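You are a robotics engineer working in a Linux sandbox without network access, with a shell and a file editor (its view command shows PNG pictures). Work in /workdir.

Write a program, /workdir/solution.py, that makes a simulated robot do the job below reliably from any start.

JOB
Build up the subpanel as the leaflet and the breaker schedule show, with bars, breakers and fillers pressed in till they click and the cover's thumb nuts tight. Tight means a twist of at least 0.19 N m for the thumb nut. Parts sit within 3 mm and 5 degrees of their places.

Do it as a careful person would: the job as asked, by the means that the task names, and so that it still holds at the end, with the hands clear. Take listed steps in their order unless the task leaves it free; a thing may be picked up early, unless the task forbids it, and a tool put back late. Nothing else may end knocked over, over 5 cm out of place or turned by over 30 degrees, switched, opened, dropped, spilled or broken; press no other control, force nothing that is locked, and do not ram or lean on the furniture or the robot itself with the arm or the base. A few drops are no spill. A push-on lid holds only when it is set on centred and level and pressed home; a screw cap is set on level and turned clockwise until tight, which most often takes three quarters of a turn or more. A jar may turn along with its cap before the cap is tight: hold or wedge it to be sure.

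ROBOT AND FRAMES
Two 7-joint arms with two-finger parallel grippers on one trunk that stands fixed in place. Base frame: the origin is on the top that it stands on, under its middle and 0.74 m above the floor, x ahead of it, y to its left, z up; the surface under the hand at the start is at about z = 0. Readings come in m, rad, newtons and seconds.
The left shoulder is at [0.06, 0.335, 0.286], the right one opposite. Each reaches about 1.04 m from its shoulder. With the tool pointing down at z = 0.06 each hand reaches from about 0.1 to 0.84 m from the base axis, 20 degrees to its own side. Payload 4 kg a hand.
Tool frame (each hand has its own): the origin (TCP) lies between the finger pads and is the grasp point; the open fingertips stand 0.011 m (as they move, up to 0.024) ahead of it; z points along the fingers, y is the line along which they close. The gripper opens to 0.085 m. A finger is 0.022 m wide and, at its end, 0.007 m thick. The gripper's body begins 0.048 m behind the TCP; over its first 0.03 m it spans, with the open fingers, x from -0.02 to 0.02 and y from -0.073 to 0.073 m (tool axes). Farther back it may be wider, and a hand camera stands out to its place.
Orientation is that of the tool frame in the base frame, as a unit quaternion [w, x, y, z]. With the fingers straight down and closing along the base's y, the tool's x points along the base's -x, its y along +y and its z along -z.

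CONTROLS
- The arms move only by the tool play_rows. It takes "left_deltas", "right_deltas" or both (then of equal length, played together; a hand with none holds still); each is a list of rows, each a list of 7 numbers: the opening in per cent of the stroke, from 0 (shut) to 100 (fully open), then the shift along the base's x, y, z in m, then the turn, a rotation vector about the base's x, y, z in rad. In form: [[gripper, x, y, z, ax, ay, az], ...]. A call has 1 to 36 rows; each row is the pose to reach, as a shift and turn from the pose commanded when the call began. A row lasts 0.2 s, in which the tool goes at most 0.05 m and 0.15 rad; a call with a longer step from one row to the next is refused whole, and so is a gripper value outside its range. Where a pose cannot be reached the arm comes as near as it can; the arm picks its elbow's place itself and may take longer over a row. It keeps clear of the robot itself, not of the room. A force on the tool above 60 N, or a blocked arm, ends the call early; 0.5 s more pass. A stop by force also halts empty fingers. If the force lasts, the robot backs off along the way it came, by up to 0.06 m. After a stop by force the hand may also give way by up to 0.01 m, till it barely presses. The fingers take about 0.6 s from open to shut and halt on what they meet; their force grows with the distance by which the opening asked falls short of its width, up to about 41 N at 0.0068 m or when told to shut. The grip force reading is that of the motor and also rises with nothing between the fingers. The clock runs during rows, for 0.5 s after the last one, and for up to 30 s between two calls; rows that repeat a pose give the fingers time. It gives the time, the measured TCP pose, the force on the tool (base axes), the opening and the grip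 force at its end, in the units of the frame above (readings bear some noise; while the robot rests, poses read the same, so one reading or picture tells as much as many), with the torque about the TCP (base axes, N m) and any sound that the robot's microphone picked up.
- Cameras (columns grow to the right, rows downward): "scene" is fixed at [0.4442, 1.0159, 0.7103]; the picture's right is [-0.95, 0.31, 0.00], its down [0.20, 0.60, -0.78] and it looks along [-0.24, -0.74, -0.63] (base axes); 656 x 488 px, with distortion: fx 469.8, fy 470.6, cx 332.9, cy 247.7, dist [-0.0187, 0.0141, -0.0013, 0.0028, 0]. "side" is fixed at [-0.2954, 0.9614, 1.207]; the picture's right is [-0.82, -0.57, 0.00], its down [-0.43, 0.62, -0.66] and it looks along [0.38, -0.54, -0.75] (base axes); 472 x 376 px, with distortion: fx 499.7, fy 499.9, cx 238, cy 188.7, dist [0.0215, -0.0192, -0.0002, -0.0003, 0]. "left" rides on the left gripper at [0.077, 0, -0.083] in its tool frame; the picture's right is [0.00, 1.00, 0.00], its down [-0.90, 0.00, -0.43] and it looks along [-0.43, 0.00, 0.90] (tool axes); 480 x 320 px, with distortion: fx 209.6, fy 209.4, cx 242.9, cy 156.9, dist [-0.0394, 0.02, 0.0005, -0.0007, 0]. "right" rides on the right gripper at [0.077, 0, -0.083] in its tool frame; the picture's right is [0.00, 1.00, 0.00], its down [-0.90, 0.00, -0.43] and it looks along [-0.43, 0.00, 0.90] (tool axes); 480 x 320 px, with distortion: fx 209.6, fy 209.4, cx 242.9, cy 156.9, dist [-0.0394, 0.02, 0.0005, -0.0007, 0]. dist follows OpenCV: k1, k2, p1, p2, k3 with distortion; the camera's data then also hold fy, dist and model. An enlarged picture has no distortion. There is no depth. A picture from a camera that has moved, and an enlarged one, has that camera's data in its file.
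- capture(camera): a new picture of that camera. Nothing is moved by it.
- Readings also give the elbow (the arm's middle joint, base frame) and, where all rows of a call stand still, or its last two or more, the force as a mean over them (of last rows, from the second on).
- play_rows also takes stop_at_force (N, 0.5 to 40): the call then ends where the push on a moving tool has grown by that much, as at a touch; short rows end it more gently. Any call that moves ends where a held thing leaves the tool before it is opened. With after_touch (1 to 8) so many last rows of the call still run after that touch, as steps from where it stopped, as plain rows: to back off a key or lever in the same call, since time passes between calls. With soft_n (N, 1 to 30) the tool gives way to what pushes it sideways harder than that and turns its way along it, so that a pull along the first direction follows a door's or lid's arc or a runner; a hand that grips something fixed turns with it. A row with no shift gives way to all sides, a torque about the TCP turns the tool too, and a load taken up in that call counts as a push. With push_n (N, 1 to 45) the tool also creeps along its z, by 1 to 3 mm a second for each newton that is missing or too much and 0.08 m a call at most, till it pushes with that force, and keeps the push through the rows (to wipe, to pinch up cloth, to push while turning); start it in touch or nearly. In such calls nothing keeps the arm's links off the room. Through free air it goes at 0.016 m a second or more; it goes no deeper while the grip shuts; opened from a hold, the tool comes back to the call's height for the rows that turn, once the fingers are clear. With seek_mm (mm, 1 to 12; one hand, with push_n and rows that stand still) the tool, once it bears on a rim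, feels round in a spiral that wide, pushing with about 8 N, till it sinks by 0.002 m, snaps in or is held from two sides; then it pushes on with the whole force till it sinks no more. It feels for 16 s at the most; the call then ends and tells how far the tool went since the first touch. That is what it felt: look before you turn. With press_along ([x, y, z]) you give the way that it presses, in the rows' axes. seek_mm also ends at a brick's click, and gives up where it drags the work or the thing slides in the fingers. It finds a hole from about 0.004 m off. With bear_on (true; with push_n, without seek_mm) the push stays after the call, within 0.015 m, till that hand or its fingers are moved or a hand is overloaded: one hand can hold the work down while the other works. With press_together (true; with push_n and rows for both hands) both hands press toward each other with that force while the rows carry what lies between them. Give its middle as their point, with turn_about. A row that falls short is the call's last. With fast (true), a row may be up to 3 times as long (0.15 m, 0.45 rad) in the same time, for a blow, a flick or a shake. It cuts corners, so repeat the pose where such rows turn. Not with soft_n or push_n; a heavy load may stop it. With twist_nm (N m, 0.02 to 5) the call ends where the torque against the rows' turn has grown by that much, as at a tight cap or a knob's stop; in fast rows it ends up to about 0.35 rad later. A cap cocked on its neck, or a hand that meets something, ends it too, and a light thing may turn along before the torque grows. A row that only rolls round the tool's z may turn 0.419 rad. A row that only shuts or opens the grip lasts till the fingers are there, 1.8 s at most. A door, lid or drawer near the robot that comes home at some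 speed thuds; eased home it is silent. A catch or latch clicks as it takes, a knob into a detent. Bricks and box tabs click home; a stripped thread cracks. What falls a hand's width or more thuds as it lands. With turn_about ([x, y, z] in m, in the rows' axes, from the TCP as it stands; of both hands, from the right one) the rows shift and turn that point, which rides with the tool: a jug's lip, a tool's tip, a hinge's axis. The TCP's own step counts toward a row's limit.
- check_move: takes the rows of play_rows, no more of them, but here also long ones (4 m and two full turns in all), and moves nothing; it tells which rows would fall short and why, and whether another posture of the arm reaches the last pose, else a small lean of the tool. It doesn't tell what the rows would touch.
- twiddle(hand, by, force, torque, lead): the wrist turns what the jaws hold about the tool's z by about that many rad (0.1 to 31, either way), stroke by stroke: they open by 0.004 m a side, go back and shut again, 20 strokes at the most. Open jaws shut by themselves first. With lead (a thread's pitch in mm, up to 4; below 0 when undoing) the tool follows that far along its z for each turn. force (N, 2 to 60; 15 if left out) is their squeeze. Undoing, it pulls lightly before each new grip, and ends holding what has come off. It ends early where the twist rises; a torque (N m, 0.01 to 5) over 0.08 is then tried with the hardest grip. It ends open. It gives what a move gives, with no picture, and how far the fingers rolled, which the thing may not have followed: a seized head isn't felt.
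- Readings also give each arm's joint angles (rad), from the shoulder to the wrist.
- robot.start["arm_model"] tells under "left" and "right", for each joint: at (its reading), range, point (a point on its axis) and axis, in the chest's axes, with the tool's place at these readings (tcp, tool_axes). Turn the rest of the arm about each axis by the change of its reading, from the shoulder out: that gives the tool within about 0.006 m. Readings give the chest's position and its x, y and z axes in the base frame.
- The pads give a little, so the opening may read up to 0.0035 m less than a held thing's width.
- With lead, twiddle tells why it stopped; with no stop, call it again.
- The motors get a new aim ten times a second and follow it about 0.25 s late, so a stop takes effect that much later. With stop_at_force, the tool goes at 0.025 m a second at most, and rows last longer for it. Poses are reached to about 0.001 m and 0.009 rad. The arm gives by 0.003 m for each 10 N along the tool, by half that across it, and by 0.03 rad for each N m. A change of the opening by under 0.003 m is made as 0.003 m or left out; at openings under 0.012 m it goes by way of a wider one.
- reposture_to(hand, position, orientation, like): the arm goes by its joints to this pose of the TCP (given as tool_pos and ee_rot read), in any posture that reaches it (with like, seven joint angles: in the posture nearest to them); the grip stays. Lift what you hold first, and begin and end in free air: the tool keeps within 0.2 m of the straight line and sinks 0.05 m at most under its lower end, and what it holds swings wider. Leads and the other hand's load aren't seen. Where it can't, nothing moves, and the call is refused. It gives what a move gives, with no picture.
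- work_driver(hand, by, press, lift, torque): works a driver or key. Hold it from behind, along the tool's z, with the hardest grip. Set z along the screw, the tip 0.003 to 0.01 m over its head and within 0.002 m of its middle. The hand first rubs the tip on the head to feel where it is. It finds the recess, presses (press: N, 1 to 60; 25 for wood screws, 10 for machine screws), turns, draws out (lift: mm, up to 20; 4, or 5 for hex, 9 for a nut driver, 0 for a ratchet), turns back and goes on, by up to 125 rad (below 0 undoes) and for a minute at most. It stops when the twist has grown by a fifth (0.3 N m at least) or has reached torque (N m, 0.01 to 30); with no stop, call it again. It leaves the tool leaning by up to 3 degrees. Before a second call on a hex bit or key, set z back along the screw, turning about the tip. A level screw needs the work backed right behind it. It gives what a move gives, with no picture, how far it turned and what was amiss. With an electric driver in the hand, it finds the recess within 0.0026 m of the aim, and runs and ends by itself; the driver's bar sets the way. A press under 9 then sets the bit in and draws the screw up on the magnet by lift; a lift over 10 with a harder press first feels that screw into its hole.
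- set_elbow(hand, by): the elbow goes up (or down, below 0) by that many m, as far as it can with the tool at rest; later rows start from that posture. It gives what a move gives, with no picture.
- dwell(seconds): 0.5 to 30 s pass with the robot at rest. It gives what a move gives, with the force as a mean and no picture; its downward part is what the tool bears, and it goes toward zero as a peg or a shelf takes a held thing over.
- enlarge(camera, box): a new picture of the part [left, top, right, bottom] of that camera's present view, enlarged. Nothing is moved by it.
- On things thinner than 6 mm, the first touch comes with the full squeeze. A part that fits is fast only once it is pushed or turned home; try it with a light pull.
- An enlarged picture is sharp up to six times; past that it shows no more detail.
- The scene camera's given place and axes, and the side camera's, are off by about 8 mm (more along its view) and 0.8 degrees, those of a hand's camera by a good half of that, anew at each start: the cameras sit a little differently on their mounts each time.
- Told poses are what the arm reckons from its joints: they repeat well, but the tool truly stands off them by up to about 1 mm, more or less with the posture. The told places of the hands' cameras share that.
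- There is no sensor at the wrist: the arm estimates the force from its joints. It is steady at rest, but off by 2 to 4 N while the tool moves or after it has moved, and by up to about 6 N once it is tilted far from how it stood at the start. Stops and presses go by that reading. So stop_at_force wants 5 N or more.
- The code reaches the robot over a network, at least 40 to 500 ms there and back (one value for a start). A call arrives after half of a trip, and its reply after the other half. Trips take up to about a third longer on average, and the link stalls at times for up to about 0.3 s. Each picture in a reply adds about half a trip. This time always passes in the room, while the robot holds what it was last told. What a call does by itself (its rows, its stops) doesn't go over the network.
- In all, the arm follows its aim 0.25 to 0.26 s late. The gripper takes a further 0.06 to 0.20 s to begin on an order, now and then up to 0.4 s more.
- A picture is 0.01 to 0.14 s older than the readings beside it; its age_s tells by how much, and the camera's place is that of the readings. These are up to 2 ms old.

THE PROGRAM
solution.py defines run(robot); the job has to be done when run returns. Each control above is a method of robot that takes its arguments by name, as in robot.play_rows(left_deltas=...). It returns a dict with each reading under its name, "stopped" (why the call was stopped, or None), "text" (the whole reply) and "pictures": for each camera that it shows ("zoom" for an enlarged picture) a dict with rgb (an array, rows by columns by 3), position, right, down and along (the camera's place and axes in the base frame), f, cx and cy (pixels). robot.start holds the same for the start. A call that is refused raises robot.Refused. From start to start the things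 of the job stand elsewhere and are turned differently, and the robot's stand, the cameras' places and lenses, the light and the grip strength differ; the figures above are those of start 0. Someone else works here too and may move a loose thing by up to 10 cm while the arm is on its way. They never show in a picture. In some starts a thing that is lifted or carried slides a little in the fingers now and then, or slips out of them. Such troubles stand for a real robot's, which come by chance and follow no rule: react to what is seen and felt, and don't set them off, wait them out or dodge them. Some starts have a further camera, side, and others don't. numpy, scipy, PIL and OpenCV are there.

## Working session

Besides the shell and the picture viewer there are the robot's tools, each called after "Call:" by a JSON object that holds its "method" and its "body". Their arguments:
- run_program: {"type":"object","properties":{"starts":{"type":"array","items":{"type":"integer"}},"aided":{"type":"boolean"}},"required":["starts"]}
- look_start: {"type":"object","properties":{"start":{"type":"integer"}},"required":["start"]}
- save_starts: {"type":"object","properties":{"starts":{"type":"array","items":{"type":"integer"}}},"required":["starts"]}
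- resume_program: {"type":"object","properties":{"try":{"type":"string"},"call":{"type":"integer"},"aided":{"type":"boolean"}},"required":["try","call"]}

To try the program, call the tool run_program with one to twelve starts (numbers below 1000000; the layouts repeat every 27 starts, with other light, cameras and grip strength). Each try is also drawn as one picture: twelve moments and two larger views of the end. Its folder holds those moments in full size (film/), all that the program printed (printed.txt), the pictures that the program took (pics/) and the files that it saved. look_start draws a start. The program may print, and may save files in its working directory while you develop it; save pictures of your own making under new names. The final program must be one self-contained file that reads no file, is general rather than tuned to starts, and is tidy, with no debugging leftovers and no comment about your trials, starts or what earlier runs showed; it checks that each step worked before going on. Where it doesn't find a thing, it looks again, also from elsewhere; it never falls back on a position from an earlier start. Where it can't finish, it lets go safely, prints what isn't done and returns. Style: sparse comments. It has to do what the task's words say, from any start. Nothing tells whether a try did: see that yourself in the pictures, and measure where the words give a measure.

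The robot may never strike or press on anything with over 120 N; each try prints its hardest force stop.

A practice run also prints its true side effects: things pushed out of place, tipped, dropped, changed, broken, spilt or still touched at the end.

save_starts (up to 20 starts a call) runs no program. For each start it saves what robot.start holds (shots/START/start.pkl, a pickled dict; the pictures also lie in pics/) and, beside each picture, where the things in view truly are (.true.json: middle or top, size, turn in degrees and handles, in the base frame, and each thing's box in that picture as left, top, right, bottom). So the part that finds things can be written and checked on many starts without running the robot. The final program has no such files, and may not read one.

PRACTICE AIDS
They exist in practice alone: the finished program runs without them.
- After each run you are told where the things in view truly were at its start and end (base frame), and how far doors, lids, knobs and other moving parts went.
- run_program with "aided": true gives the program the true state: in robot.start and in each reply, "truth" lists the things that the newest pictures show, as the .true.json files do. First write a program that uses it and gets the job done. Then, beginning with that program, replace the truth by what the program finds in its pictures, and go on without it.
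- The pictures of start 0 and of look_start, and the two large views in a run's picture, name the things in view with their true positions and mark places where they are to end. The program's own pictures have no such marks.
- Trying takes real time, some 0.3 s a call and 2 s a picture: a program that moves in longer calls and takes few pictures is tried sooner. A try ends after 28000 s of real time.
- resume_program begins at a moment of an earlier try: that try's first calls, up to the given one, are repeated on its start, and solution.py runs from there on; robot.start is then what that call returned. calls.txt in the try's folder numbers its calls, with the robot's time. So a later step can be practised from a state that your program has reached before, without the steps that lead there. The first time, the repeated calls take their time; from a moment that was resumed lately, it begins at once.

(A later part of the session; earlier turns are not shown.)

```bash
cd /workdir && cat parts/16_find* parts/30_table*
```

```text
# ---------------------------------------------------------------- finding things

CELL = 0.002
ON_TABLE = (0.02, 0.02, 0.0004, 0.003, 0.003, 0.5)
SURE, LIKELY = 1.35, 0.9
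# Brightness of the body, warmth and greenness of the toggle.
BREAKERS = {'single': {'10 A breaker': (0.6, 0.8, 0.35), '15 A breaker': (0.15, -1.15, -0.1),
                       '20 A breaker': (-0.8, -0.37, -0.05)},
            'double': {'30 A breaker': (0.15, -0.38, -0.05), '60 A breaker': (-0.75, 0.75, -0.47)}}
KINDS = {'cable entry': 'entry', 'neutral bar': 'bar', 'ground bar': 'bar', 'cover': 'cover', 'filler': 'filler',
         'thumb nut': 'nut', **{name: kind for kind in BREAKERS for name in BREAKERS[kind]}}


class Grid:
    """Square cells on the table; rows run along x and columns along y."""

    def __init__(self, low, high):
        self.low = np.array(low[:2], float)
        self.shape = tuple(int(n) for n in np.round((np.array(high[:2]) - self.low) / CELL) + 1)

    def cells(self, points):
        return tuple(np.clip(np.round((points[..., :2] - self.low) / CELL).astype(int), 0,
                             np.array(self.shape) - 1).T)

    def point(self, row, column):
        return np.r_[self.low + CELL * np.array([row, column]), 0]

    def paint(self, solids, value=1, image=None):
        image = np.zeros(self.shape, np.uint8) if image is None else image
        for solid in solids:
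            outline = cv2.convexHull(np.round(16 * (solid[:, 1::-1] - self.low[::-1]) / CELL).astype(np.int32))
            cv2.fillConvexPoly(image, outline, float(value), shift=4)
        return image


TABLE = Grid((-0.14, -1.2), (0.8, 0.8))
Rest = namedtuple('Rest', 'kind up height')
USUAL_RESTS = [Rest('cover', Z, 0.003), Rest('double', X, 0.05), Rest('double', Z, 0.045),
               Rest('single', X, 0.0248), Rest('single', Z, 0.045), Rest('bar', X, 0.011), Rest('bar', Z, 0.016),
               Rest('entry', Z, 0.0337), Rest('filler', Z, 0.0083), Rest('nut', Z, 0.015)]
ODD_RESTS = [Rest('entry', Y, 0.0132), Rest('entry', X, 0.038), Rest('double', Y, 0.076), Rest('single', Y, 0.076)]


def resting(kind, up, place=(0, 0), yaw=0.0):
    """The pose of a part on the table with its own direction up pointing upward and its middle over place."""
    R = turn(yaw * Z) @ frame(unit(Y - up * up[1]) if abs(up[1]) < 0.9 else Z, up).T
    shape = SHAPES[kind]
    return pose(R, np.r_[np.asarray(place)[:2] - (R @ shape.centre)[:2], -(shape.corners @ R[2]).min()])


def stencil(solids, height, rim):
    """Offsets in cells of points on the solids that reach height, and of points in a rim around them all."""
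    half = int(np.abs(np.vstack(solids)[:, :2]).max() / CELL) + rim + 2
    grid = Grid((-half * CELL,) * 2, (half * CELL,) * 2)
    whole, top = (grid.paint(s for s in solids if s[:, 2].max() > level) for level in (-1, height - 2 * MM))
    zones = cv2.erode(top, disc(1)), cv2.dilate(whole, disc(rim)) - whole
    return [np.random.default_rng(0).permutation(np.argwhere(zone))[:200] - half for zone in zones]


def best_matches(inside, outside, stencils, where, least):
    """(score, row, column, stencil number) wherever a stencil covers inside well with its rim off outside."""
    everywhere, width = np.flatnonzero(where & (np.indices(where.shape).sum(0) % 2 == 0)), where.shape[1]
    hits = []
    for k, zones in enumerate(stencils):
        cells, (inner, rim) = everywhere, (zone @ (width, 1) for zone in zones)
        for count, doubt in ((8, 0.25), (32, 0.12), (200, 0)):
            scores = (inside.take(inner[:count, None] + cells, mode='clip').mean(0)
                      - outside.take(rim[:count, None] + cells, mode='clip').mean(0))
            cells, scores = cells[scores > least - doubt], scores[scores > least - doubt]
        hits.append(np.c_[scores, cells // width, cells % width, np.full(len(cells), k)])
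    hits = np.vstack(hits)
    matches = []
    while len(hits) and len(matches) < 200:
        best = hits[hits[:, 0].argmax()]
        matches.append((best[0], *best[1:].astype(int)))
        apart = np.abs(hits - best)
        hits = hits[(apart[:, 1:3].max(1) > 7) | (np.minimum(apart[:, 3], len(stencils) - apart[:, 3]) > 3)]
    return matches


def find_box(views):
    """The box is known by its twelve copper strips."""
    copper = np.max([view.on_plane(ramp(view.warmth - view.arm.wood[1], 0.1, 0.3).astype(np.float32), 0.015, 0)
                     for view in views], 0)
    strips = [block((x - 5, x + 5), (y - 16, y + 16), [0]) * MM for x, y in STRIPS]
    yaws = np.arange(-180, 0, 5) * DEG
    stencils = [stencil([strip @ turn(yaw * Z).T for strip in strips], 0, 14) for yaw in yaws]
    fits = []
    for _, row, column, k in best_matches(copper, copper, stencils, cv2.blur(copper, (70, 70)) > 0.08, 0.25)[:3]:
        for yaw in (yaws[k], yaws[k] + np.pi):
            T = pose(turn(yaw * Z), TABLE.point(row, column))
            nearest = min(views, key=lambda view: np.linalg.norm(view.project(T[:3, 3]) - view.size / 2))
            fits.append(search_fit(BOX, T, nearest, (0.02, 0.02, 0.005, 0.01, 0.01, 0.1), 0.02))
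    return max(fits, key=lambda found: found.support, default=None)


def footprints(things):
    return TABLE.paint(apply(T, shape.corners) for shape, T in things)


def candidates(views, rest, area, known):
    """(score, kind, pose) wherever the outline of a part in this rest matches the foreground."""
    kind, up, height = rest
    shape = SHAPES[kind]
    full = 1 if kind == 'nut' else 180 if abs(up[2]) == 1 else 360
    yaws = np.arange(0, full, 4 if kind == 'cover' else 10) * DEG
    stencils = [stencil([apply(resting(kind, up, yaw=yaw), solid) for solid in shape.solids], height, 4)
                for yaw in yaws]
    top = np.nan_to_num(np.fmin.reduce([view.on_plane(view.foreground, height, np.nan) for view in views]))
    solid = unknown = 1 - cv2.dilate(known, disc(3)).astype(np.float32)
    for view, z in itertools.product(views, np.linspace(0, height, int(height / 0.012) + 2)):
        solid = np.minimum(solid, view.on_plane(view.foreground, z, 1))
    around = cv2.blur(solid, (2 * int(1.3 * shape.radius / CELL) + 5,) * 2)
    where = (cv2.dilate(top, disc(1)) > 0.7) & (around < 0.75) & area & (known == 0)
    return [(score, kind, resting(kind, up, TABLE.point(row, column), yaws[k] + flip))
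            for score, row, column, k in best_matches(top, 0.7 * solid + 0.3 * top * unknown, stencils, where, 0.5)
            for flip in (0, np.pi)[:1 + (kind == 'cover')]]


def neighbours(shape, T, things):
    return [(other, place) for other, place in things
            if np.linalg.norm(place[:3, 3] - T[:3, 3]) < other.radius + shape.radius + 0.03]


def confirm(kind, T, views, others, name=None):
    """The part as fitted from T; a real one in plain sight scores over SURE."""
    shape = SHAPES[kind]
    near = [view for view in views if view.shows(apply(T, shape.corners)).mean() > 0.5]
    blockers = neighbours(shape, T, others)
    T, support, *_ = fit(shape, T, near, ON_TABLE, 0.005, blockers=blockers)
    score = outline_match(shape, T, near, blockers) + support
    if name is None and score > LIKELY:
        name = name_of(kind, T, near)
    return Part(kind, name, T, score if name else 0)


def name_of(kind, T, views):
    """What the part is by its colours, or None where they rule it out."""
    shape = SHAPES[kind]
    if kind in BREAKERS:
        wide = PITCH / 2 * (kind == 'double')
        body = tone(views, shape, T, ((-12.4 - wide, 12.4 + wide), (-38, 38), (6, 45)))
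        toggle = tone(views, shape, T, ((-4.5 - wide, 4.5 + wide), (-3.9, 3.9), (60, 70.7)))
        colours = np.r_[body[0], toggle[1:]]
        return min(BREAKERS[kind], key=lambda name: np.nansum(((colours - BREAKERS[kind][name]) * (0.6, 1, 2)) ** 2))
    if kind == 'bar':
        brightness, _, greenness = tone(views, shape, T, ((-7, 7), (-50, 50), (1.5, 16)))
        return 'ground bar' if greenness > 0.12 else 'neutral bar' if brightness > -0.5 else None
    if kind == 'nut':
        _, warmth, greenness = tone(views, shape, T, ((-12, 12), (-12, 12), (5, 15)))
        return 'thumb nut' if warmth > 0.15 and greenness > 0.07 else None
    return {'entry': 'cable entry', 'filler': 'filler', 'cover': 'cover'}[kind]


class Part:
    def __init__(self, kind, name, T, score):
        self.kind, self.name, self.pose, self.score, self.shape = kind, name, T, score, SHAPES[kind]

    @property
    def centre(self):
        return apply(self.pose, self.shape.centre)


def find_parts(views, rests, area, taken, wanted, credible):
    """The parts that the views show in the area, clear of the taken (shape, pose) pairs.

    wanted counts them by name; credible tells whether to believe in one that is not sure.
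    """
    wanted, taken, known, found, doubtful = Counter(wanted), list(taken), footprints(taken), [], []

    def is_open(kind, T):
        return (any(count > 0 and KINDS[name] == kind for name, count in wanted.items())
                and not known[TABLE.cells(apply(T, SHAPES[kind].centre))])

    def accept(part):
        if wanted[part.name] > 0 and is_open(part.kind, part.pose):
            wanted[part.name] -= 1
            found.append(part)
            taken.append((part.shape, part.pose))
            TABLE.paint([apply(part.pose, part.shape.corners)], 1, known)

    kinds = {KINDS[name] for name in +wanted}
    options = [entry for rest in rests if rest.kind in kinds for entry in candidates(views, rest, area, known)]
    for _, kind, T in sorted(options, key=lambda entry: -entry[0]):
        if is_open(kind, T):
            part = confirm(kind, T, views, taken)
            if part.score > SURE:
                accept(part)
            elif part.score > LIKELY and credible(part):
                doubtful.append(part)
    for part in sorted(doubtful, key=lambda part: -part.score):
        accept(part)
    return found
# ---------------------------------------------------------------- the table

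class Table:
    """What stands on the table: the box with what is built into it, loose parts and other things."""

    def __init__(self, arms):
        self.box, self.built, self.parts, self.phantoms = None, BOX, [], []
        self.field = self.area = self.strange = np.ones(TABLE.shape, bool)
        self.clutter = np.zeros(TABLE.shape, np.float32)
        self.posts = [(arm.shoulder, 0.056, 0.36) for arm in arms] + [((0, 0), 0.056, 2)]

    def things(self, without=()):
        loose = [(part.shape, part.pose) for part in self.parts if part not in without]
        return [(self.built, self.box)] * (self.box is not None) + loose

    def forget(self, part):
        self.parts.remove(part)
        if part.score < SURE:
            self.phantoms.append(part)

    def is_credible(self, part):
        return all(np.linalg.norm(part.centre - phantom.centre) > 0.02 for phantom in self.phantoms)

    def map_clutter(self, views, near=True):
        """Heights for whatever is neither wood nor a known thing; cards at the back rise toward the wall."""
        bare, odd = np.zeros((2, 2, *TABLE.shape), np.uint8)
        seen = np.zeros(TABLE.shape, bool)
        for view in views:
            mask = (view.foreground > 0.5).astype(np.float32)
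            known = view.silhouette(self.things(), 5)
            mask[known & (mask > 0)] = 0.5
            for level, height in enumerate((0.01, 0.025)):
                values = view.on_plane(mask, height, np.nan)
                bare[level] += values < 0.25
                odd[level] += values > 0.75
                seen |= np.isfinite(values)
        strange = ((odd > ~self.strange) & (bare == 0)).any(0)
        self.strange = np.where(seen & near, strange, self.strange) & (cv2.dilate(footprints(self.things()), disc(5)) == 0)
        clutter = cv2.morphologyEx(self.strange.astype(np.uint8), cv2.MORPH_OPEN, disc(1))
        clutter = cv2.morphologyEx(clutter, cv2.MORPH_CLOSE, disc(9))
        clutter = cv2.morphologyEx(clutter, cv2.MORPH_OPEN, disc(4))
        x = TABLE.low[0] + CELL * np.arange(TABLE.shape[0])[:, None]
        front = np.maximum.accumulate(np.where(clutter, -1, x), 0)
        heights = np.where(front > 0.45, np.clip(1.9 * (x - front), 0.01, 0.28), 0.04) * clutter
        wall = np.maximum(maximum_filter1d(front[-1], 250), 0.66)
        self.clutter = np.where(x > wall, 2, heights).astype(np.float32)

    def mark_out(self):
        """Parts are set down in the field, where the job's things lie, and looked for in the area around it."""
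        hull = TABLE.paint([np.vstack([apply(T, shape.corners) for shape, T in self.things()])])
        beyond = CELL * cv2.distanceTransform(1 - hull, cv2.DIST_L2, 5)
        bulky = cv2.morphologyEx((self.clutter > 0).astype(np.uint8), cv2.MORPH_OPEN, np.ones((45, 45)))
        self.field, self.area = beyond < 0.02, (beyond < 0.35) & (cv2.erode(bulky, disc(4)) == 0)

    def heights(self, without=(), box=True):
        solids = [apply(T, solid) for shape, T in self.things(without)[not box:] for solid in shape.solids]
        for place, radius, height in self.posts:
            solids.append(drum(radius, 0, height, *place[:2], sides=16))
        lifted = np.zeros_like(self.clutter)
        for solid in sorted(solids, key=lambda solid: solid[:, 2].max()):
            TABLE.paint([solid], solid[:, 2].max() + 3 * MM, lifted)
        return cv2.dilate(np.maximum(self.clutter, lifted), disc(2))

    def admits(self, shape, T):
        """Whether the shape at T keeps clear of the box and of what is in it."""
        local = inverse(self.box) @ T
        points = apply(local, shape.points)
        near = apply(inverse(local), self.built.points[self.built.points[:, 2] > 0.03])
        near = near[np.abs(near[:, :2]).max(1) < 0.06]
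        return not (self.built.contains(points[points[:, 2] < 0.09]).any() or shape.contains(near).any())

    def spots(self, heights):
        """Places among the job's things, each with the radius of bare wood around it."""
        room = CELL * cv2.distanceTransform((heights == 0).astype(np.uint8), cv2.DIST_L2, 5)
        cells = 12 * np.argwhere(((room > 0.015) & self.field)[::12, ::12])
        return np.array([np.r_[TABLE.point(*cell)[:2], room[tuple(cell)]] for cell in cells]).reshape(-1, 3)


def clearance(heights, shape, T):
    points = apply(T, shape.points)
    return (points[:, 2] - heights[TABLE.cells(points)]).min()
```

```bash
cd /workdir && cat parts/20_arm* parts/25_calib* parts/45_steps* parts/50_hands*
```

```text
# ---------------------------------------------------------------- arms

STROKE = 0.085
CAMERA_MOUNT = pose(frame(np.array([-0.9027, 0, -0.4303]), np.array([-0.4303, 0, 0.9027])),
                    (0.0769, 0, -0.0828))
WIDE = (90, 0, 390, 200)
AIM = CAMERA_MOUNT[:3, :3] @ unit(np.array([0, -0.27, 1]))
JOINT_LOW = np.array([-2.1, -0.9, -1, 0.4, -3, -0.9, -2.9])
JOINT_HIGH = np.array([2.1, 1.6, 1, 2.55, 3, 1.98, 2.9])


def tool_axes(yaw, tilt=0.0, toward=0.0):
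    """Fingers down with the camera on the side yaw, then leant by tilt with the wrist toward that heading."""
    return turn(tilt * heading(toward + np.pi / 2)) @ frame(heading(yaw - np.pi / 2), -Z)


def viewpoint(target, R, distance):
    return pose(R, target - R @ (CAMERA_MOUNT[:3, 3] + distance * AIM))


class Arm:
    """One arm with its gripper and camera. It is planned for with the elbow straight up."""

    def __init__(self, robot, name, readings):
        self.robot, self.name, self.readings = robot, name, readings
        model = robot.start['arm_model'][name]
        chest = pose(np.array(robot.start['chest axes']).T, robot.start['chest position'])
        joints = apply(chest, np.array(model['point']))
        tcp = apply(chest, np.array(model['tcp']))
        self.shoulder = np.r_[joints[0, :2], joints[1, 2]]
        self.lengths = np.linalg.norm(np.diff([joints[1], joints[3], joints[5], tcp], axis=0), axis=1)
        self.side = np.sign(self.shoulder[1])
        sense = np.sign(model['axis'][0][2])
        self.senses = np.array([sense, 1, -sense, 1, -sense, 1, -sense])
        lens = robot.start['pictures'][name]
        self.focal, self.middle = lens['f'], np.array([lens['cx'], lens['cy']])
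        self.camera_error, self.wood, self.box = np.eye(4), None, None
        self.grip, self.parked, self.load, self.heard = STROKE, False, None, ''

    def read(self, name):
        return np.array(self.readings[f'{self.name}_{name}'], float)

    @property
    def tool(self):
        w, x, y, z = self.read('ee_rot')
        return pose(Rotation.from_quat([x, y, z, w]).as_matrix(), self.read('tool_pos'))

    @property
    def opening(self):
        return float(self.read('grip_width'))

    @property
    def joints(self):
        return self.read('joint angles') * self.senses

    def bend(self, p, z):
        """The first six joints for a TCP at p pointing along z, and the tool's axes with the wrist untwisted."""
        upper, fore, hand = self.lengths
        dx, dy, dz = p - hand * z - self.shoulder
        cosine = (dx * dx + dy * dy + dz * dz - upper ** 2 - fore ** 2) / (2 * upper * fore)
        elbow = np.arccos(min(1, max(-1, cosine)))
        swing = np.arctan2(dy, dx)
        lift = (np.arctan2(np.hypot(dx, dy), dz)
                - np.arctan2(fore * np.sin(elbow), upper + fore * np.cos(elbow)))
        forearm = turn(swing * Z) @ turn((lift + elbow) * Y)
        u = z @ forearm
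        roll, pitch = np.arctan2(u[1], u[0]), np.arccos(min(1, max(-1, u[2])))
        if abs(roll) > 1.9:
            roll, pitch = wrap(roll + np.pi), -pitch
        link = forearm @ turn(roll * Z) @ turn(pitch * Y) @ turn((np.pi - roll) * Z)
        return np.array([swing, lift, 0, elbow, roll, pitch]), link

    def posture(self, T):
        angles, link = self.bend(T[:3, 3], T[:3, 2])
        x = T[:3, 0] @ link
        return np.r_[angles, wrap(np.arctan2(x[1], x[0]) - angles[4])]

    def slack(self, T):
        """The least distance of a joint from its working range's end; below 0 is out of reach."""
        angles = self.posture(T)
        return min((angles - JOINT_LOW).min(), ((JOINT_HIGH - angles) * (1, 1, 1, 3, 1, 1, 1)).min())

    def arc(self, stops):
        """Poses through the stops that swing about the shoulder and keep the last joint in range."""
        wrists = np.array([T[:3, 3] - self.lengths[2] * T[:3, 2] - self.shoulder for T in stops])
        swings, radii = np.arctan2(wrists[:, 1], wrists[:, 0]), np.hypot(wrists[:, 0], wrists[:, 1])
        nodes = np.c_[swings, radii, [T[2, 3] for T in stops], [T[:3, 2] for T in stops]]
        ahead = max(wrists[:, 0].max(), 0.3)
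        first, last = (self.posture(T)[[4, 6]].sum() for T in (stops[0], stops[-1]))
        twist = self.joints[[4, 6]].sum()
        first = twist + wrap(first - twist)
        lengths = np.linalg.norm(np.diff(nodes, axis=0) * (0.5, 1, 1, 0.4, 0.4, 0.4), axis=1) + 1e-4
        marks = np.r_[0, np.cumsum(lengths)] / lengths.sum()
        path = []
        for t in np.linspace(0, 1, int(max(lengths.sum() / 0.025, abs(last - first) / 0.2)) + 2)[1:]:
            swing, radius, height, *z = (np.interp(t, marks, column) for column in nodes.T)
            z = unit(np.array(z))
            p = self.shoulder + min(radius, ahead / max(np.cos(swing), 0.01)) * heading(swing) + self.lengths[2] * z
            p[2] = height
            path.append(pose(self.bend(p, z)[1] @ turn((first + t * (last - first)) * Z), p))
        return path

    def call(self, control, **options):
        reply = getattr(self.robot, control)(**options)
        self.readings.update((key, value) for key, value in reply.items() if key.startswith(('left_', 'right_')))
        self.heard += str(reply.get('heard') or '')
        return reply

    def rows(self, poses):
        tool, last, rows = self.tool, np.zeros(3), []
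        for T in poses:
            step = step_between(tool, T)
            if np.linalg.norm(step[3:] - last) > np.pi:
                step[3:] -= 2 * np.pi * unit(step[3:])
            last = step[3:]
            rows.append([100 * self.grip / STROKE, *map(float, step)])
        return rows

    def spaced(self, path, pace):
        """The way from the present pose through path, cut into steps that fit a row."""
        limits = np.array([pace, min(0.14, pace * 4)])
        nodes = [self.tool] + list(path)
        steps = [step_between(A, B) for A, B in zip(nodes, nodes[1:])]
        costs = [max(1e-6, (np.linalg.norm(step.reshape(2, 3), axis=1) / limits).max()) for step in steps]
        marks = np.r_[0, np.cumsum(costs)]
        poses = []
        for mark in np.linspace(0, marks[-1], int(marks[-1]) + 2)[1:]:
            k = min(np.searchsorted(marks, mark) - 1, len(steps) - 1)
            poses.append(nudged(nodes[k], steps[k] * (mark - marks[k]) / costs[k], nodes[k][:3, 3]))
        return poses

    def can_follow(self, path):
        poses = self.spaced(path, 0.045)
        poses = poses[::-1][::len(poses) // 36 + 1][::-1]
        try:
            reply = self.robot.check_move(**{f'{self.name}_deltas': self.rows(poses)})
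        except self.robot.Refused:
            return False
        return 'fall short' not in reply['text']

    def follow(self, path, pace=0.04, rest=0, **options):
        """Plays the path, and gives the last reply; a stop ends it early."""
        self.parked = False
        poses = self.spaced(path, pace)
        poses += poses[-1:] * rest
        for first in range(0, len(poses), 36):
            reply = self.call('play_rows', **{f'{self.name}_deltas': self.rows(poses[first:first + 36])}, **options)
            if reply['stopped']:
                break
        return reply

    def set_grip(self, opening):
        self.grip = min(STROKE, max(0.0, opening))
        return self.call('play_rows', **{f'{self.name}_deltas': [[100 * self.grip / STROKE] + [0.0] * 6] * 2})

    def is_at(self, T, within=0.004):
        step = step_between(self.tool, T)
        return np.linalg.norm(step[:3]) < within and np.linalg.norm(step[3:]) < 8 * within

    def is_twisted(self):
        return (np.abs(wrap(self.joints - self.posture(self.tool))) > (1, 1, 1, 1, 2.2, 1.2, 4)).any()

    def reposture(self, T):
        x, y, z, w = Rotation.from_matrix(T[:3, :3]).as_quat()
        try:
            self.call('reposture_to', hand=self.name, position=T[:3, 3].tolist(), orientation=[w, x, y, z],
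                      like=(self.posture(T) * self.senses).tolist())
        except self.robot.Refused:
            pass

    def picture(self, box=WIDE):
        zoom = self.robot.enlarge(camera=self.name, box=[int(round(v)) for v in box])['pictures']['zoom']
        return View(zoom, self)

    def close_up(self, shape, T, margin):
        local = apply(inverse(self.tool @ CAMERA_MOUNT @ self.camera_error) @ T, shape.corners)
        uv = self.middle + self.focal * local[:, :2] / np.maximum(local[:, 2:], 0.02)
        uv = np.clip(uv, 0, (480, 320))
        size = np.ptp(uv, axis=0) + 2 * margin * self.focal / max(0.05, local[:, 2].mean())
        half = np.clip(max(size[0], 1.5 * size[1]), 96, 480) * np.array([1 / 2, 1 / 3])
        middle = np.clip((uv.min(0) + uv.max(0)) / 2, half, (480, 320) - half)
        return self.picture(np.r_[middle - half, middle + half])


def is_aloft(T):
    """Whether the open hand is clear of all that can stand on the table, unseen."""
    points = apply(T, hand_shape(85).corners)
    x, y, z = points.T
    by_robot = np.hypot(x[:, None] - (0, 0.06, 0.06), y[:, None] - (0, 0.335, -0.335)).min()
    return z.min() > 0.14 and (x < np.where(z > 0.3, 0.58, 0.52)).all() and by_robot > 0.11


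def calibration_poses(arm, box):
    target = apply(box, BOX.centre)
    leans = [(0, 0)] + list(itertools.product(np.array([18, 32, 46]) * DEG, np.arange(0, 360, 30) * DEG))
    options = [viewpoint(target, tool_axes(yaw * DEG, *lean), distance)
               for lean in leans for yaw in range(0, 360, 30) for distance in (0.31, 0.4)]
    options = [T for T in options if arm.slack(T) > 0.2 and is_aloft(T)]
    chosen = options[:1]
    while options and len(chosen) < 6:
        chosen.append(max(options, key=lambda T: min(
            3 * np.linalg.norm(T[:3, 2] - C[:3, 2]) + np.linalg.norm(T[:3, 0] - C[:3, 0]) for C in chosen)))
    return sorted(chosen, key=lambda T: arm.posture(T)[6])


def calibrate(arm, views, box):
    """Sets the error of the arm's camera mount from views of the box, and gives the box's pose."""
    spread = (0.01, 0.01, 0.01, 0.02, 0.02, 0.02)
    for reach in (0.022, 0.006):
        sightings = []
        for view in views:
            found = search_fit(BOX, box, view, spread, reach)
            if found.support > 0.5:
                noise = np.linalg.inv(found.information) + np.diag(np.repeat([0.4 * MM, 0.07 * DEG], 3) ** 2)
                sightings.append((view.told, inverse(view.camera) @ found.pose,
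                                  np.linalg.cholesky(np.linalg.inv(noise)).T))

        def unpack(x, box=box):
            return pose(turn(x[3:6]), x[:3]), nudged(box, x[6:], box[:3, 3])

        def misfit(x):
            error, place = unpack(x)
            terms = [weight @ step_between(place, told @ error @ seen) for told, seen, weight in sightings]
            return np.concatenate(terms + [x[:6] / np.repeat([0.01, 0.02], 3), x[6:] / spread,
                                           place[:2, 2] / 0.002])

        arm.camera_error, box = unpack(least_squares(misfit, np.zeros(12), x_scale=0.001, loss='soft_l1').x)
    return box
def slot(number):
    return (number - 2.5) * PITCH


# The leaflet's steps with the schedule: each part and its place (mm) in the box. The box's x runs
# along the rows from the left, its y toward the notches at the back.
STEPS = [('cable entry', (-NOTCH, 103.45, 27)), ('cable entry', (NOTCH, 103.45, 27)),
         ('neutral bar', (-HOLDER, 0, 3)), ('ground bar', (HOLDER, 0, 3)),
         ('60 A breaker', (slot(0.5), ROW, 15)), ('15 A breaker', (slot(2), ROW, 15)),
         ('20 A breaker', (slot(3), ROW, 15)), ('10 A breaker', (slot(4), ROW, 15)),
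         ('20 A breaker', (slot(1), -ROW, 15)), ('30 A breaker', (slot(2.5), -ROW, 15)),
         ('15 A breaker', (slot(4), -ROW, 15)), ('20 A breaker', (slot(5), -ROW, 15)),
         ('cover', (0, 0, RIM)),
         ('filler', (slot(5), ROW, 57.5)), ('filler', (slot(0), -ROW, 57.5)),
         ('thumb nut', (-STUD, 0, 64)), ('thumb nut', (STUD, 0, 64))]
# ---------------------------------------------------------------- moving about and looking

class Cell:
    """Both arms at the table."""

    def __init__(self, robot):
        readings = dict(robot.start)
        self.arms = [Arm(robot, name, readings) for name in ('left', 'right')]
        self.table = Table(self.arms)
        self.needed = Counter(name for name, _ in STEPS)
        self.barred = []

    def other(self, arm):
        return self.arms[arm is self.arms[0]]

    def move(self, arm, path, pace=0.045, **options):
        start = arm.tool[:3, 3]
        reply = arm.follow(path, pace, **options)
        if arm.load and arm.opening < arm.load.width - 0.0045:
            name, arm.load, back = arm.load.part.name, None, start - arm.tool[:3, 3]
            raise Trouble(f'the {name} slipped out of the fingers',
                          arm.tool[:3, 3] + back * 0.1 / max(0.15, np.linalg.norm(back)))
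        if reply['stopped'] and not options.keys() & {'stop_at_force', 'push_n', 'twist_nm'}:
            raise Trouble(f'the {arm.name} arm was stopped: {reply["stopped"]}', arm.tool[:3, 3])
        return reply

    def lowest_gap(self, arm, path, heights):
        hand = hand_shape(round(arm.grip / MM) if arm.load is None else round(arm.load.width / MM))
        bodies = [(hand, np.eye(4))] + ([(arm.load.part.shape, arm.load.pose)] if arm.load else [])
        return min(clearance(heights, shape, T @ place) for T in path for shape, place in bodies)

    def route(self, arm, goal):
        """Up, across above all that stands in the way, and down to goal."""
        start, heights = arm.tool, cv2.dilate(self.table.heights(), disc(4))
        swing = np.mean([arm.posture(T)[0] for T in (start, goal)])
        for detour, rise in itertools.product((None, 0.4, 0.3), np.arange(0, 0.21, 0.03)):
            level = min(start[2, 3], goal[2, 3]) + rise
            stops = [shifted(T, max(0, level - T[2, 3]) * Z) for T in (start, goal)]
            if detour:
                stops.insert(1, pose(tool_axes(swing + np.pi), arm.shoulder * (1, 1, 0) + detour * heading(swing)
                                     + max(level, 0.2) * Z))
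            across = arm.arc(stops)
            if self.lowest_gap(arm, stops[:1] + across, heights) > 0.012:
                return stops[:1] + across + [goal]
        stops = [shifted(T, max(0, 0.25 - T[2, 3]) * Z) for T in (start, goal)]
        return stops[:1] + arm.arc(stops) + [goal]

    def travel(self, arm, goal, alone=True):
        if alone:
            self.park(self.other(arm))
        path = self.route(arm, goal)
        if arm.is_twisted():
            self.move(arm, [shifted(arm.tool, max(0, 0.24 - arm.tool[2, 3]) * Z)])
            arm.reposture(shifted(goal, max(0, 0.24 - goal[2, 3]) * Z))
            path = [goal]
        self.move(arm, path)
        if arm.is_twisted() or not arm.is_at(goal):
            self.move(arm, [shifted(arm.tool, max(0, 0.24 - arm.tool[2, 3]) * Z)])
            arm.reposture(shifted(goal, max(0, 0.24 - goal[2, 3]) * Z))
            self.move(arm, [goal])
        return arm.is_at(goal)

    def park(self, arm):
        if not arm.parked:
            place = arm.shoulder * (1, 1, 0) + 0.36 * heading(arm.side * 80 * DEG) + 0.3 * Z
            poses = [pose(tool_axes(yaw * DEG), place) for yaw in range(0, 360, 30)]
            roll = np.clip(arm.posture(arm.tool)[6], -1.5, 1.5)
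            self.travel(arm, min(poses, key=lambda T: abs(arm.posture(T)[6] - roll)), alone=False)
            arm.parked = True

    def look(self, arm, target, yaw, distance=0.42):
        """A wide view of target with the camera on the side yaw, or None where the arm cannot take one."""
        for tilt in np.arange(0, 45, 8) * DEG:
            poses = [viewpoint(target, tool_axes(yaw, tilt, toward * DEG), distance) for toward in range(0, 360, 30)]
            poses = [T for T in poses if arm.slack(T) > 0.2 and np.hypot(*(T[:3, 3] - arm.shoulder)[:2]) > 0.24]
            for T in sorted(poses, key=lambda T: -arm.slack(T)):
                if is_aloft(T):
                    return arm.picture() if self.travel(arm, T) else None

    def survey(self, twist=0.0):
        """Views of the whole table, each arm its own side up to the table's end."""
        views = []
        for arm, ys in zip(self.arms, (np.arange(0, 0.7, 0.2), np.arange(-0.2, -1.1, -0.2))):
            arm.grip, own, covered = STROKE, [], []
            for y in ys:
                own.append(self.look(arm, np.array([0.11, y, 0]), twist - arm.side * 90 * DEG))
                covered.append(y)
                if own[-1]:
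                    arm.wood = wood_tone(own[-1:]) if arm.wood is None else arm.wood
                    beyond = np.array([(x, y + arm.side * 0.1, 0) for x in np.linspace(0, 0.3, 30)])
                    if sample(own[-1].foreground, own[-1].project(beyond)).mean() > 0.95:
                        break
            own += [self.look(arm, np.array([0.46, y, 0]), twist + arm.side * 90 * DEG) for y in covered[::-1]]
            own = [view for view in own if view]
            arm.wood = wood_tone(own)
            views += own
        return views

    def get_bearings(self):
        for arm in self.arms:
            x, _, z = arm.tool[:3, 3]
            arm.follow([shifted(arm.tool, (min(0, 0.43 - x), 0, 0.33 - z))])
        views = self.survey()
        found = find_box(views)
        if found is None or found.support < 0.5:
            views += self.survey(45 * DEG)
            found = find_box(views)
        if found is None or found.support < 0.5:
            raise Trouble('the box was not found')
        self.table.box = found.pose
        for arm in self.arms[::-1]:
            shots = [arm.picture() for T in calibration_poses(arm, found.pose) if self.travel(arm, T)]
            arm.box = calibrate(arm, shots, found.pose)
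        self.table.box = min(self.arms, key=lambda arm: np.linalg.norm(arm.shoulder - arm.box[:3, 3])).box
        self.table.parts = find_parts(views, USUAL_RESTS, self.table.area, self.table.things(), self.needed,
                                      self.table.is_credible)
        self.table.map_clutter(views)
        self.table.mark_out()

    def missing(self):
        return self.needed - Counter(part.name for part in self.table.parts)

    def take_stock(self, views, place=None):
        """Brings the table up to date where the views show it; few views count only for sure parts."""
        table, near = self.table, place is None or TABLE.paint([drum(0.2, 0, 1, *place[:2])]) > 0
        for part in list(table.parts):
            if any(view.shows(apply(part.pose, part.shape.corners), 20).all() for view in views):
                seen = confirm(part.kind, part.pose, views, table.things([part]), part.name)
                if seen.score < min(part.score, SURE) - 0.3:
                    table.parts.remove(part)
        table.parts += find_parts(views, USUAL_RESTS + ODD_RESTS, table.area, table.things(), self.missing(),
                                  lambda part: len(views) > 2 and table.is_credible(part))
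        table.map_clutter(views, near)

    def look_around(self, place):
        """Looks at a place from several sides, till no part is missing."""
        place = np.r_[np.clip(place[0], 0.08, 0.5), place[1], 0]
        arm = min(self.arms, key=lambda arm: abs(np.linalg.norm((place - arm.shoulder)[:2]) - 0.35))
        arm.grip, views = STROKE, []
        for yaws in ((-90, 90), (0, 180)):
            views += filter(None, [self.look(arm, place, yaw * DEG) for yaw in yaws])
            if views:
                self.take_stock(views, place)
                if not self.missing():
                    break
```

```bash
cd /workdir && cat parts/40_plan*
```

```text
# ---------------------------------------------------------------- planning

SLACK, HOVER = 0.1, 0.1
# How much wider than a part the fingers stand to take it and to let it go.
PLAY, RELEASE = 0.009, 0.006
# The tool's pose in the part's frame; a hand that comes askew turns the part by skew as it shuts.
Grasp = namedtuple('Grasp', 'tool width play skew', defaults=(PLAY, np.eye(4)))
Move = namedtuple('Move', 'arm grasp goal')
PAD = block(np.arange(-10, 11, 2.5), [0], np.arange(-29, 0, 2.5)) * MM
AROUND = [heading(angle * DEG) for angle in range(0, 180, 30)]

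# Closing axis, width and middle (mm) of the ways to hold a part for moving it.
ON_BREAKER = [(Y, 76, (0, 0, 28)), (Y, 40, (0, 0, 59)), (Z, 45, (0, 34, 22.5)), (Z, 45, (0, -34, 22.5)),
              (Z, 60, (0, 18, 30)), (Z, 60, (0, -18, 30))]
PINCHES = {'single': ON_BREAKER + [(X, 24.8, (0, 0, 30))],
           'double': ON_BREAKER + [(X, 50.2, (0, 0, 30))],
           'bar': [(Z, 24, (0, y, 12)) for y in (0, -24, 24)] + [(X, 14, (0, 0, 9))],
           'entry': [(Y, 13.2, (0, 0, 19)), (X, 38, (0, 0, 19))],
           'filler': [(Y, 30, (0, 0, 19)), (X, 8, (0, 0, 19)), (Y, 47.6, (0, 0, 7))],
           'nut': [(closing, 25.6, (0, 0, 9)) for closing in AROUND],
           'cover': []}

# Closing axes, width, fingertip places (mm) and leans (degrees) of the ways to hold a part for seating it.
SEAT_HOLDS = {'single': ([Y], 40, [(0, 0, 45.5)], (0, 12, 24, 36)),
              'double': ([Y], 40, [(0, 0, 45.5)], (0, 12, 24, 36)),
              'bar': ([X], 8, [(0, 24, 16.4), (0, -24, 16.4)], (0, 10, 20)),
              'entry': ([Y], 13.2, [(0, 0, 14)], (0, 12, 24)),
              'filler': ([Y], 30, [(0, 0, 8.8)], (0, 12, 24, 36)),
              'cover': ([X, Y], 24, [(0, 0, 7)], (0, 12, 24)),
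              'nut': (AROUND, 25.6, [(0, 0, 5)], (0, 18))}
# The same for pressing on its top with the fingers shut.
PRESSES = {'bar': ([Y], 0, [(0, 0, 24)], (0, 12, 24)), 'filler': ([X, Y], 0, [(0, 0, 22.7)], (0, 12, 24, 36))}


def grasp_at(closing, approach, tip, width):
    return Grasp(pose(frame(closing, approach), tip - tip_reach(width) * approach), width)


def grasps_from_above(closings, width, tips, leans):
    for closing, tip, lean, s in itertools.product(closings, tips, {*leans, *(-lean for lean in leans)}, (1, -1)):
        lift = 11 * np.sin(abs(lean) * DEG) + min(2, abs(lean) / 9)
        yield grasp_at(s * closing, turn(lean * DEG * closing) @ -Z, (tip + lift * Z) * MM, width * MM)


def loose_grasps(kind, T, bold):
    """Holds of a part as it lies, with the fingers leaning; bold ones also come off centre or askew."""
    up = T[2, :3]
    shifts = list(itertools.product((0, 0.007, -0.007), (0, 0.007))) if bold else [(0, 0)]
    twists = np.array([(0, 0), (22, 0), (-22, 0), (0, 16), (0, -16)][:1 + 4 * bold]) * DEG
    leans = np.array([0, 20, -20, 35, -35, 45, -45, 55, -55][:5 if bold else 9]) * DEG
    for closing, width, middle in PINCHES[kind]:
        if abs(closing @ up) < (0.7 if bold else 0.35):
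            down = unit(closing * (closing @ up) - up)
            across = np.cross(closing, down)
            for (aside, lift), twist, lean, s in itertools.product(shifts, twists, leans, (1, -1)):
                approach = turn(lean * closing) @ down
                tip = np.array(middle) * MM + aside * across + 0.006 * approach
                play = 0.02 if twist.any() else PLAY
                skew = turn(twist @ (down, across))
                tilt = abs(skew @ closing @ up) * (width * MM + play + 0.014) / 2
                tip += up * (lift + max(0, 0.003 + tilt + 0.011 * abs(np.sin(lean)) - apply(T, tip)[2]))
                yield grasp_at(s * closing, approach, tip, width * MM)._replace(play=play,
                                                                                skew=pose(skew, tip - skew @ tip))


def hand_on(width, play):
    return hand_shape(round(min(STROKE, width + play) / MM))


def is_sound(shape, grasp, up):
    """Whether the open hand comes down over the part untouched, and both pads then bear on it."""
    pads = [PAD + (0, s * (grasp.width / 2 - MM), tip_reach(grasp.width)) for s in (-1, 1)]
    if min(shape.contains(apply(grasp.tool, pad)).sum() for pad in pads) < 7:
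        return False
    hand, tool = hand_on(grasp.width, grasp.play), grasp.skew @ grasp.tool
    return not (shape.hides(apply(tool, hand.points[hand.points[:, 2] > -0.06]), 10 * up, MM).any()
                or hand.hides(apply(inverse(tool), shape.points), -10 * up @ tool[:3, :3], MM).any())


def side_up(kind, toward):
    """Of the directions that can point up as the part rests, the one nearest to toward."""
    ups = [s * rest.up for rest in USUAL_RESTS + ODD_RESTS if rest.kind == kind for s in (1, -1)]
    return max(ups, key=lambda up: up @ toward)


def best_of(options):
    """The option that begins with the greatest ease."""
    return max(options, key=lambda option: option[0], default=None)


def ranked(options):
    return sorted((option for option in options if option[0] > 0), key=lambda option: -option[0])


class Planner:
    """Finds the next move that brings a part toward its seat, as if the parts in without were gone."""

    def __init__(self, cell, part, seat=np.eye(4), without=()):
        self.table, self.arms, self.barred = cell.table, cell.arms, cell.barred
        self.kind, self.seat, self.meetings = part.kind, cell.table.box @ seat, {}
        self.heights, self.around = (self.table.heights([part, *without], box) for box in (True, False))

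    @cached_property
    def seatings(self):
        return self.ways_in(SEAT_HOLDS[self.kind])

    def ways_in(self, holds):
        """The handiest Moves that end with the part in its seat; a hand leans only where it has to."""
        angles = {'cover': [0], 'nut': range(0, 360, 30)}.get(self.kind, [0, 180])
        goals = [self.seat @ pose(turn(angle * DEG * Z)) for angle in angles]
        ways = []
        for arm, grasp in itertools.product(self.arms, grasps_from_above(*holds)):
            for ease, goal in ranked((self.ease(arm, goal, grasp, self.around), goal) for goal in goals):
                if self.table.admits(hand_on(grasp.width, RELEASE), goal @ grasp.tool):
                    straightness = grasp.tool[2, 2] ** (40 if self.kind == 'nut' else 6)
                    ways.append((min(ease, 0.5) * straightness, Move(arm, grasp, goal)))
                    break
        return [way for way in ways if way[0] > 0.7 * best_of(ways)[0]]

    def ease(self, arm, T, grasp, heights=None):
        """Above 0 where the arm can come down to this hold of the part at T; the more the better."""
        tool, heights = T @ grasp.tool, self.heights if heights is None else heights
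        slack = arm.slack(tool) if tool[2, 2] < -0.55 else 0
        if slack > SLACK:
            slack = min(slack, arm.slack(shifted(tool, HOVER * Z)) + 0.05)
        if slack <= SLACK or clearance(heights, hand_on(grasp.width, grasp.play), tool) < MM:
            return 0
        if any(arm is other and np.abs(step_between(tool, pose) * (5, 5, 5, 1, 1, 1)).max() < 0.15
               for other, pose in self.barred):
            return 0
        return min(slack, 0.45) + 0.2 * (clearance(heights, hand_on(grasp.width, 0.024), tool) > 0)

    def direct(self, T):
        """The best way from T straight into the seat, with its ease."""
        options = ranked((self.ease(move.arm, T, move.grasp), ease, move) for ease, move in self.seatings
                         if T[2, 2] > 0.97)
        best = max(options, key=lambda option: option[0] + 4 * option[1], default=None)
        return best and best[::2]

    def holds(self, T, bold=False):
        """The sound holds of the part at T, the handiest and nearest to its middle first."""
        shape, options = SHAPES[self.kind], []
        for arm, grasp in itertools.product(self.arms, loose_grasps(self.kind, T, bold)):
            ease = self.ease(arm, T @ grasp.skew, grasp)
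            lever = np.linalg.norm(apply(inverse(grasp.tool), shape.centre)[0])
            options.append((ease * (1 - 6 * lever) * (0.6 if grasp.play > PLAY else 1), arm, grasp))
        return (option for option in ranked(options) if is_sound(shape, option[2], T[2, :3]))

    @cached_property
    def spots(self):
        return self.table.spots(self.heights)

    def landings(self, arm, grasp, up, near):
        """Poses on the table with up upward at which the arm can let go of the part, the handiest first."""
        if -grasp.tool[:3, 2] @ up < 0.55:
            return
        flat = apply(resting(self.kind, up), SHAPES[self.kind].corners)
        spots = self.spots[self.spots[:, 2] > np.hypot(flat[:, 0], flat[:, 1]).max() + 0.002]
        reach = np.linalg.norm(spots[:, :2] - arm.shoulder[:2], axis=1)
        costs = (0.3 * np.linalg.norm(spots[:, :2] - near[:2], axis=1) + np.maximum(np.abs(reach - 0.42), 0.1)
                 - 2 * np.minimum(spots[:, 2], 0.07))
        chosen = []
        for spot in spots[np.argsort(costs)]:
            if len(chosen) < 30 and all(np.linalg.norm(spot[:2] - other) > 0.05 for other in chosen):
                chosen.append(spot[:2])
                poses = [resting(self.kind, up, spot, yaw * DEG) for yaw in range(0, 360, 30)]
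                yield from ranked((self.ease(arm, T, grasp), T) for T in poses)

    def set_upright(self, arm, grasp, near, tries=90):
        """Where to stand the held part so that it can go into its seat from there."""
        options = []
        for ease, T in itertools.islice(self.landings(arm, grasp, Z, near), tries):
            onward = self.direct(T)
            if onward:
                options.append((min(ease, onward[0]), T))
                if options[-1][0] > 0.5:
                    break
        return best_of(options)

    def by_table(self, T, tries=8):
        options = []
        for ease, arm, grasp in itertools.islice((hold for hold in self.holds(T) if hold[2].tool[2, 2] < -0.55), tries):
            landing = self.set_upright(arm, grasp, self.table.box[:3, 3], 12 * tries)
            if landing:
                options.append((min(ease, landing[0]) + 0.3 * min(-grasp.tool[2, 2], -(T @ grasp.tool)[2, 2]),
                                Move(arm, grasp, landing[1])))
                if options[-1][0] > 0.7:
                    break
        return best_of(options)

    def meeting(self, arm, grasp):
        """Where a bar held on its side is passed to the other hand: (ease, its pose, the other's hold)."""
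        key = arm, (grasp.tool.round(3) + 0).tobytes()
        if key not in self.meetings:
            other, end = self.arms[arm is self.arms[0]], np.sign(grasp.tool[1, 3])
            theirs = next(hold for hold in grasps_from_above(*SEAT_HOLDS['bar'][:3], [0])
                          if hold.tool[1, 3] * end < 0 > hold.tool[1, 0] * end)
            options = []
            for x, y, yaw in itertools.product((0.24, 0.3, 0.36), np.linspace(-0.15, 0.15, 7), range(0, 360, 15)):
                T = shifted(resting('bar', unit(Z - np.sign(grasp.tool[0, 2]) * X), (x, y), yaw * DEG), 0.13 * Z)
                if (T @ grasp.tool)[1, 2] * arm.side < -0.45:
                    slack = min(arm.slack(T @ grasp.tool), other.slack(T @ theirs.tool))
                    over_box = (np.abs(apply(inverse(self.table.box), T[:3, 3])[:2]) < (0.17, 0.15)).all()
                    options.append((min(slack, 0.45) - 0.1 * over_box - 0.1 * abs(y), T, theirs))
            self.meetings[key] = best_of(options)
        return self.meetings[key]

    def by_hand(self, T):
        """A bar is taken by one end, with the camera and any lean toward that end, and passed on."""
        options = []
        for ease, arm, grasp in self.holds(T) if self.kind == 'bar' else []:
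            camera, _, approach, place = grasp.tool[1]
            if abs(grasp.tool[0, 2]) > 0.8 and camera * place > 0.01 and approach * place < 1e-4:
                meeting = self.meeting(arm, grasp)[0]
                if meeting > SLACK:
                    options.append((min(ease, meeting + 0.2) - 0.2 * abs(approach), Move(arm, grasp, None)))
        return best_of(options)

    def after_pass(self, arm, grasp):
        for _, move in self.seatings:
            if move.arm is arm and np.allclose(move.grasp.tool, grasp.tool):
                return 'seat', move
        landing = self.set_upright(arm, grasp, self.table.box[:3, 3])
        if landing is None:
            raise Trouble('there is no room to stand the bar')
        return 'set down', Move(arm, grasp, landing[1])

    def onward(self, T, tries=8):
        for action, way in (('seat', self.direct), ('pass', self.by_hand),
                            ('set down', lambda T: self.by_table(T, tries))):
            option = way(T)
            if option:
                return action, option[1]

    def set_aside(self, T, suits):
        """A Move that lays the part elsewhere, on the side it nearly lies on, at a pose that suits."""
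        for bold in (False, True):
            for _, arm, grasp in itertools.islice(self.holds(T, bold), 8):
                up = side_up(self.kind, T[2, :3] - grasp.tool[:3, 2])
                for ease, goal in itertools.islice(self.landings(arm, grasp, up, self.table.box[:3, 3]), 0, 150, 3):
                    if ease > 0.3 and suits(goal):
                        return 'set down', Move(arm, grasp, goal)

    def next_move(self, T):
        """What to do with the part at T, and the Move; None where there is no way."""
        if self.seatings:
            return self.onward(T) or self.set_aside(T, lambda goal: self.onward(goal, 2))
```

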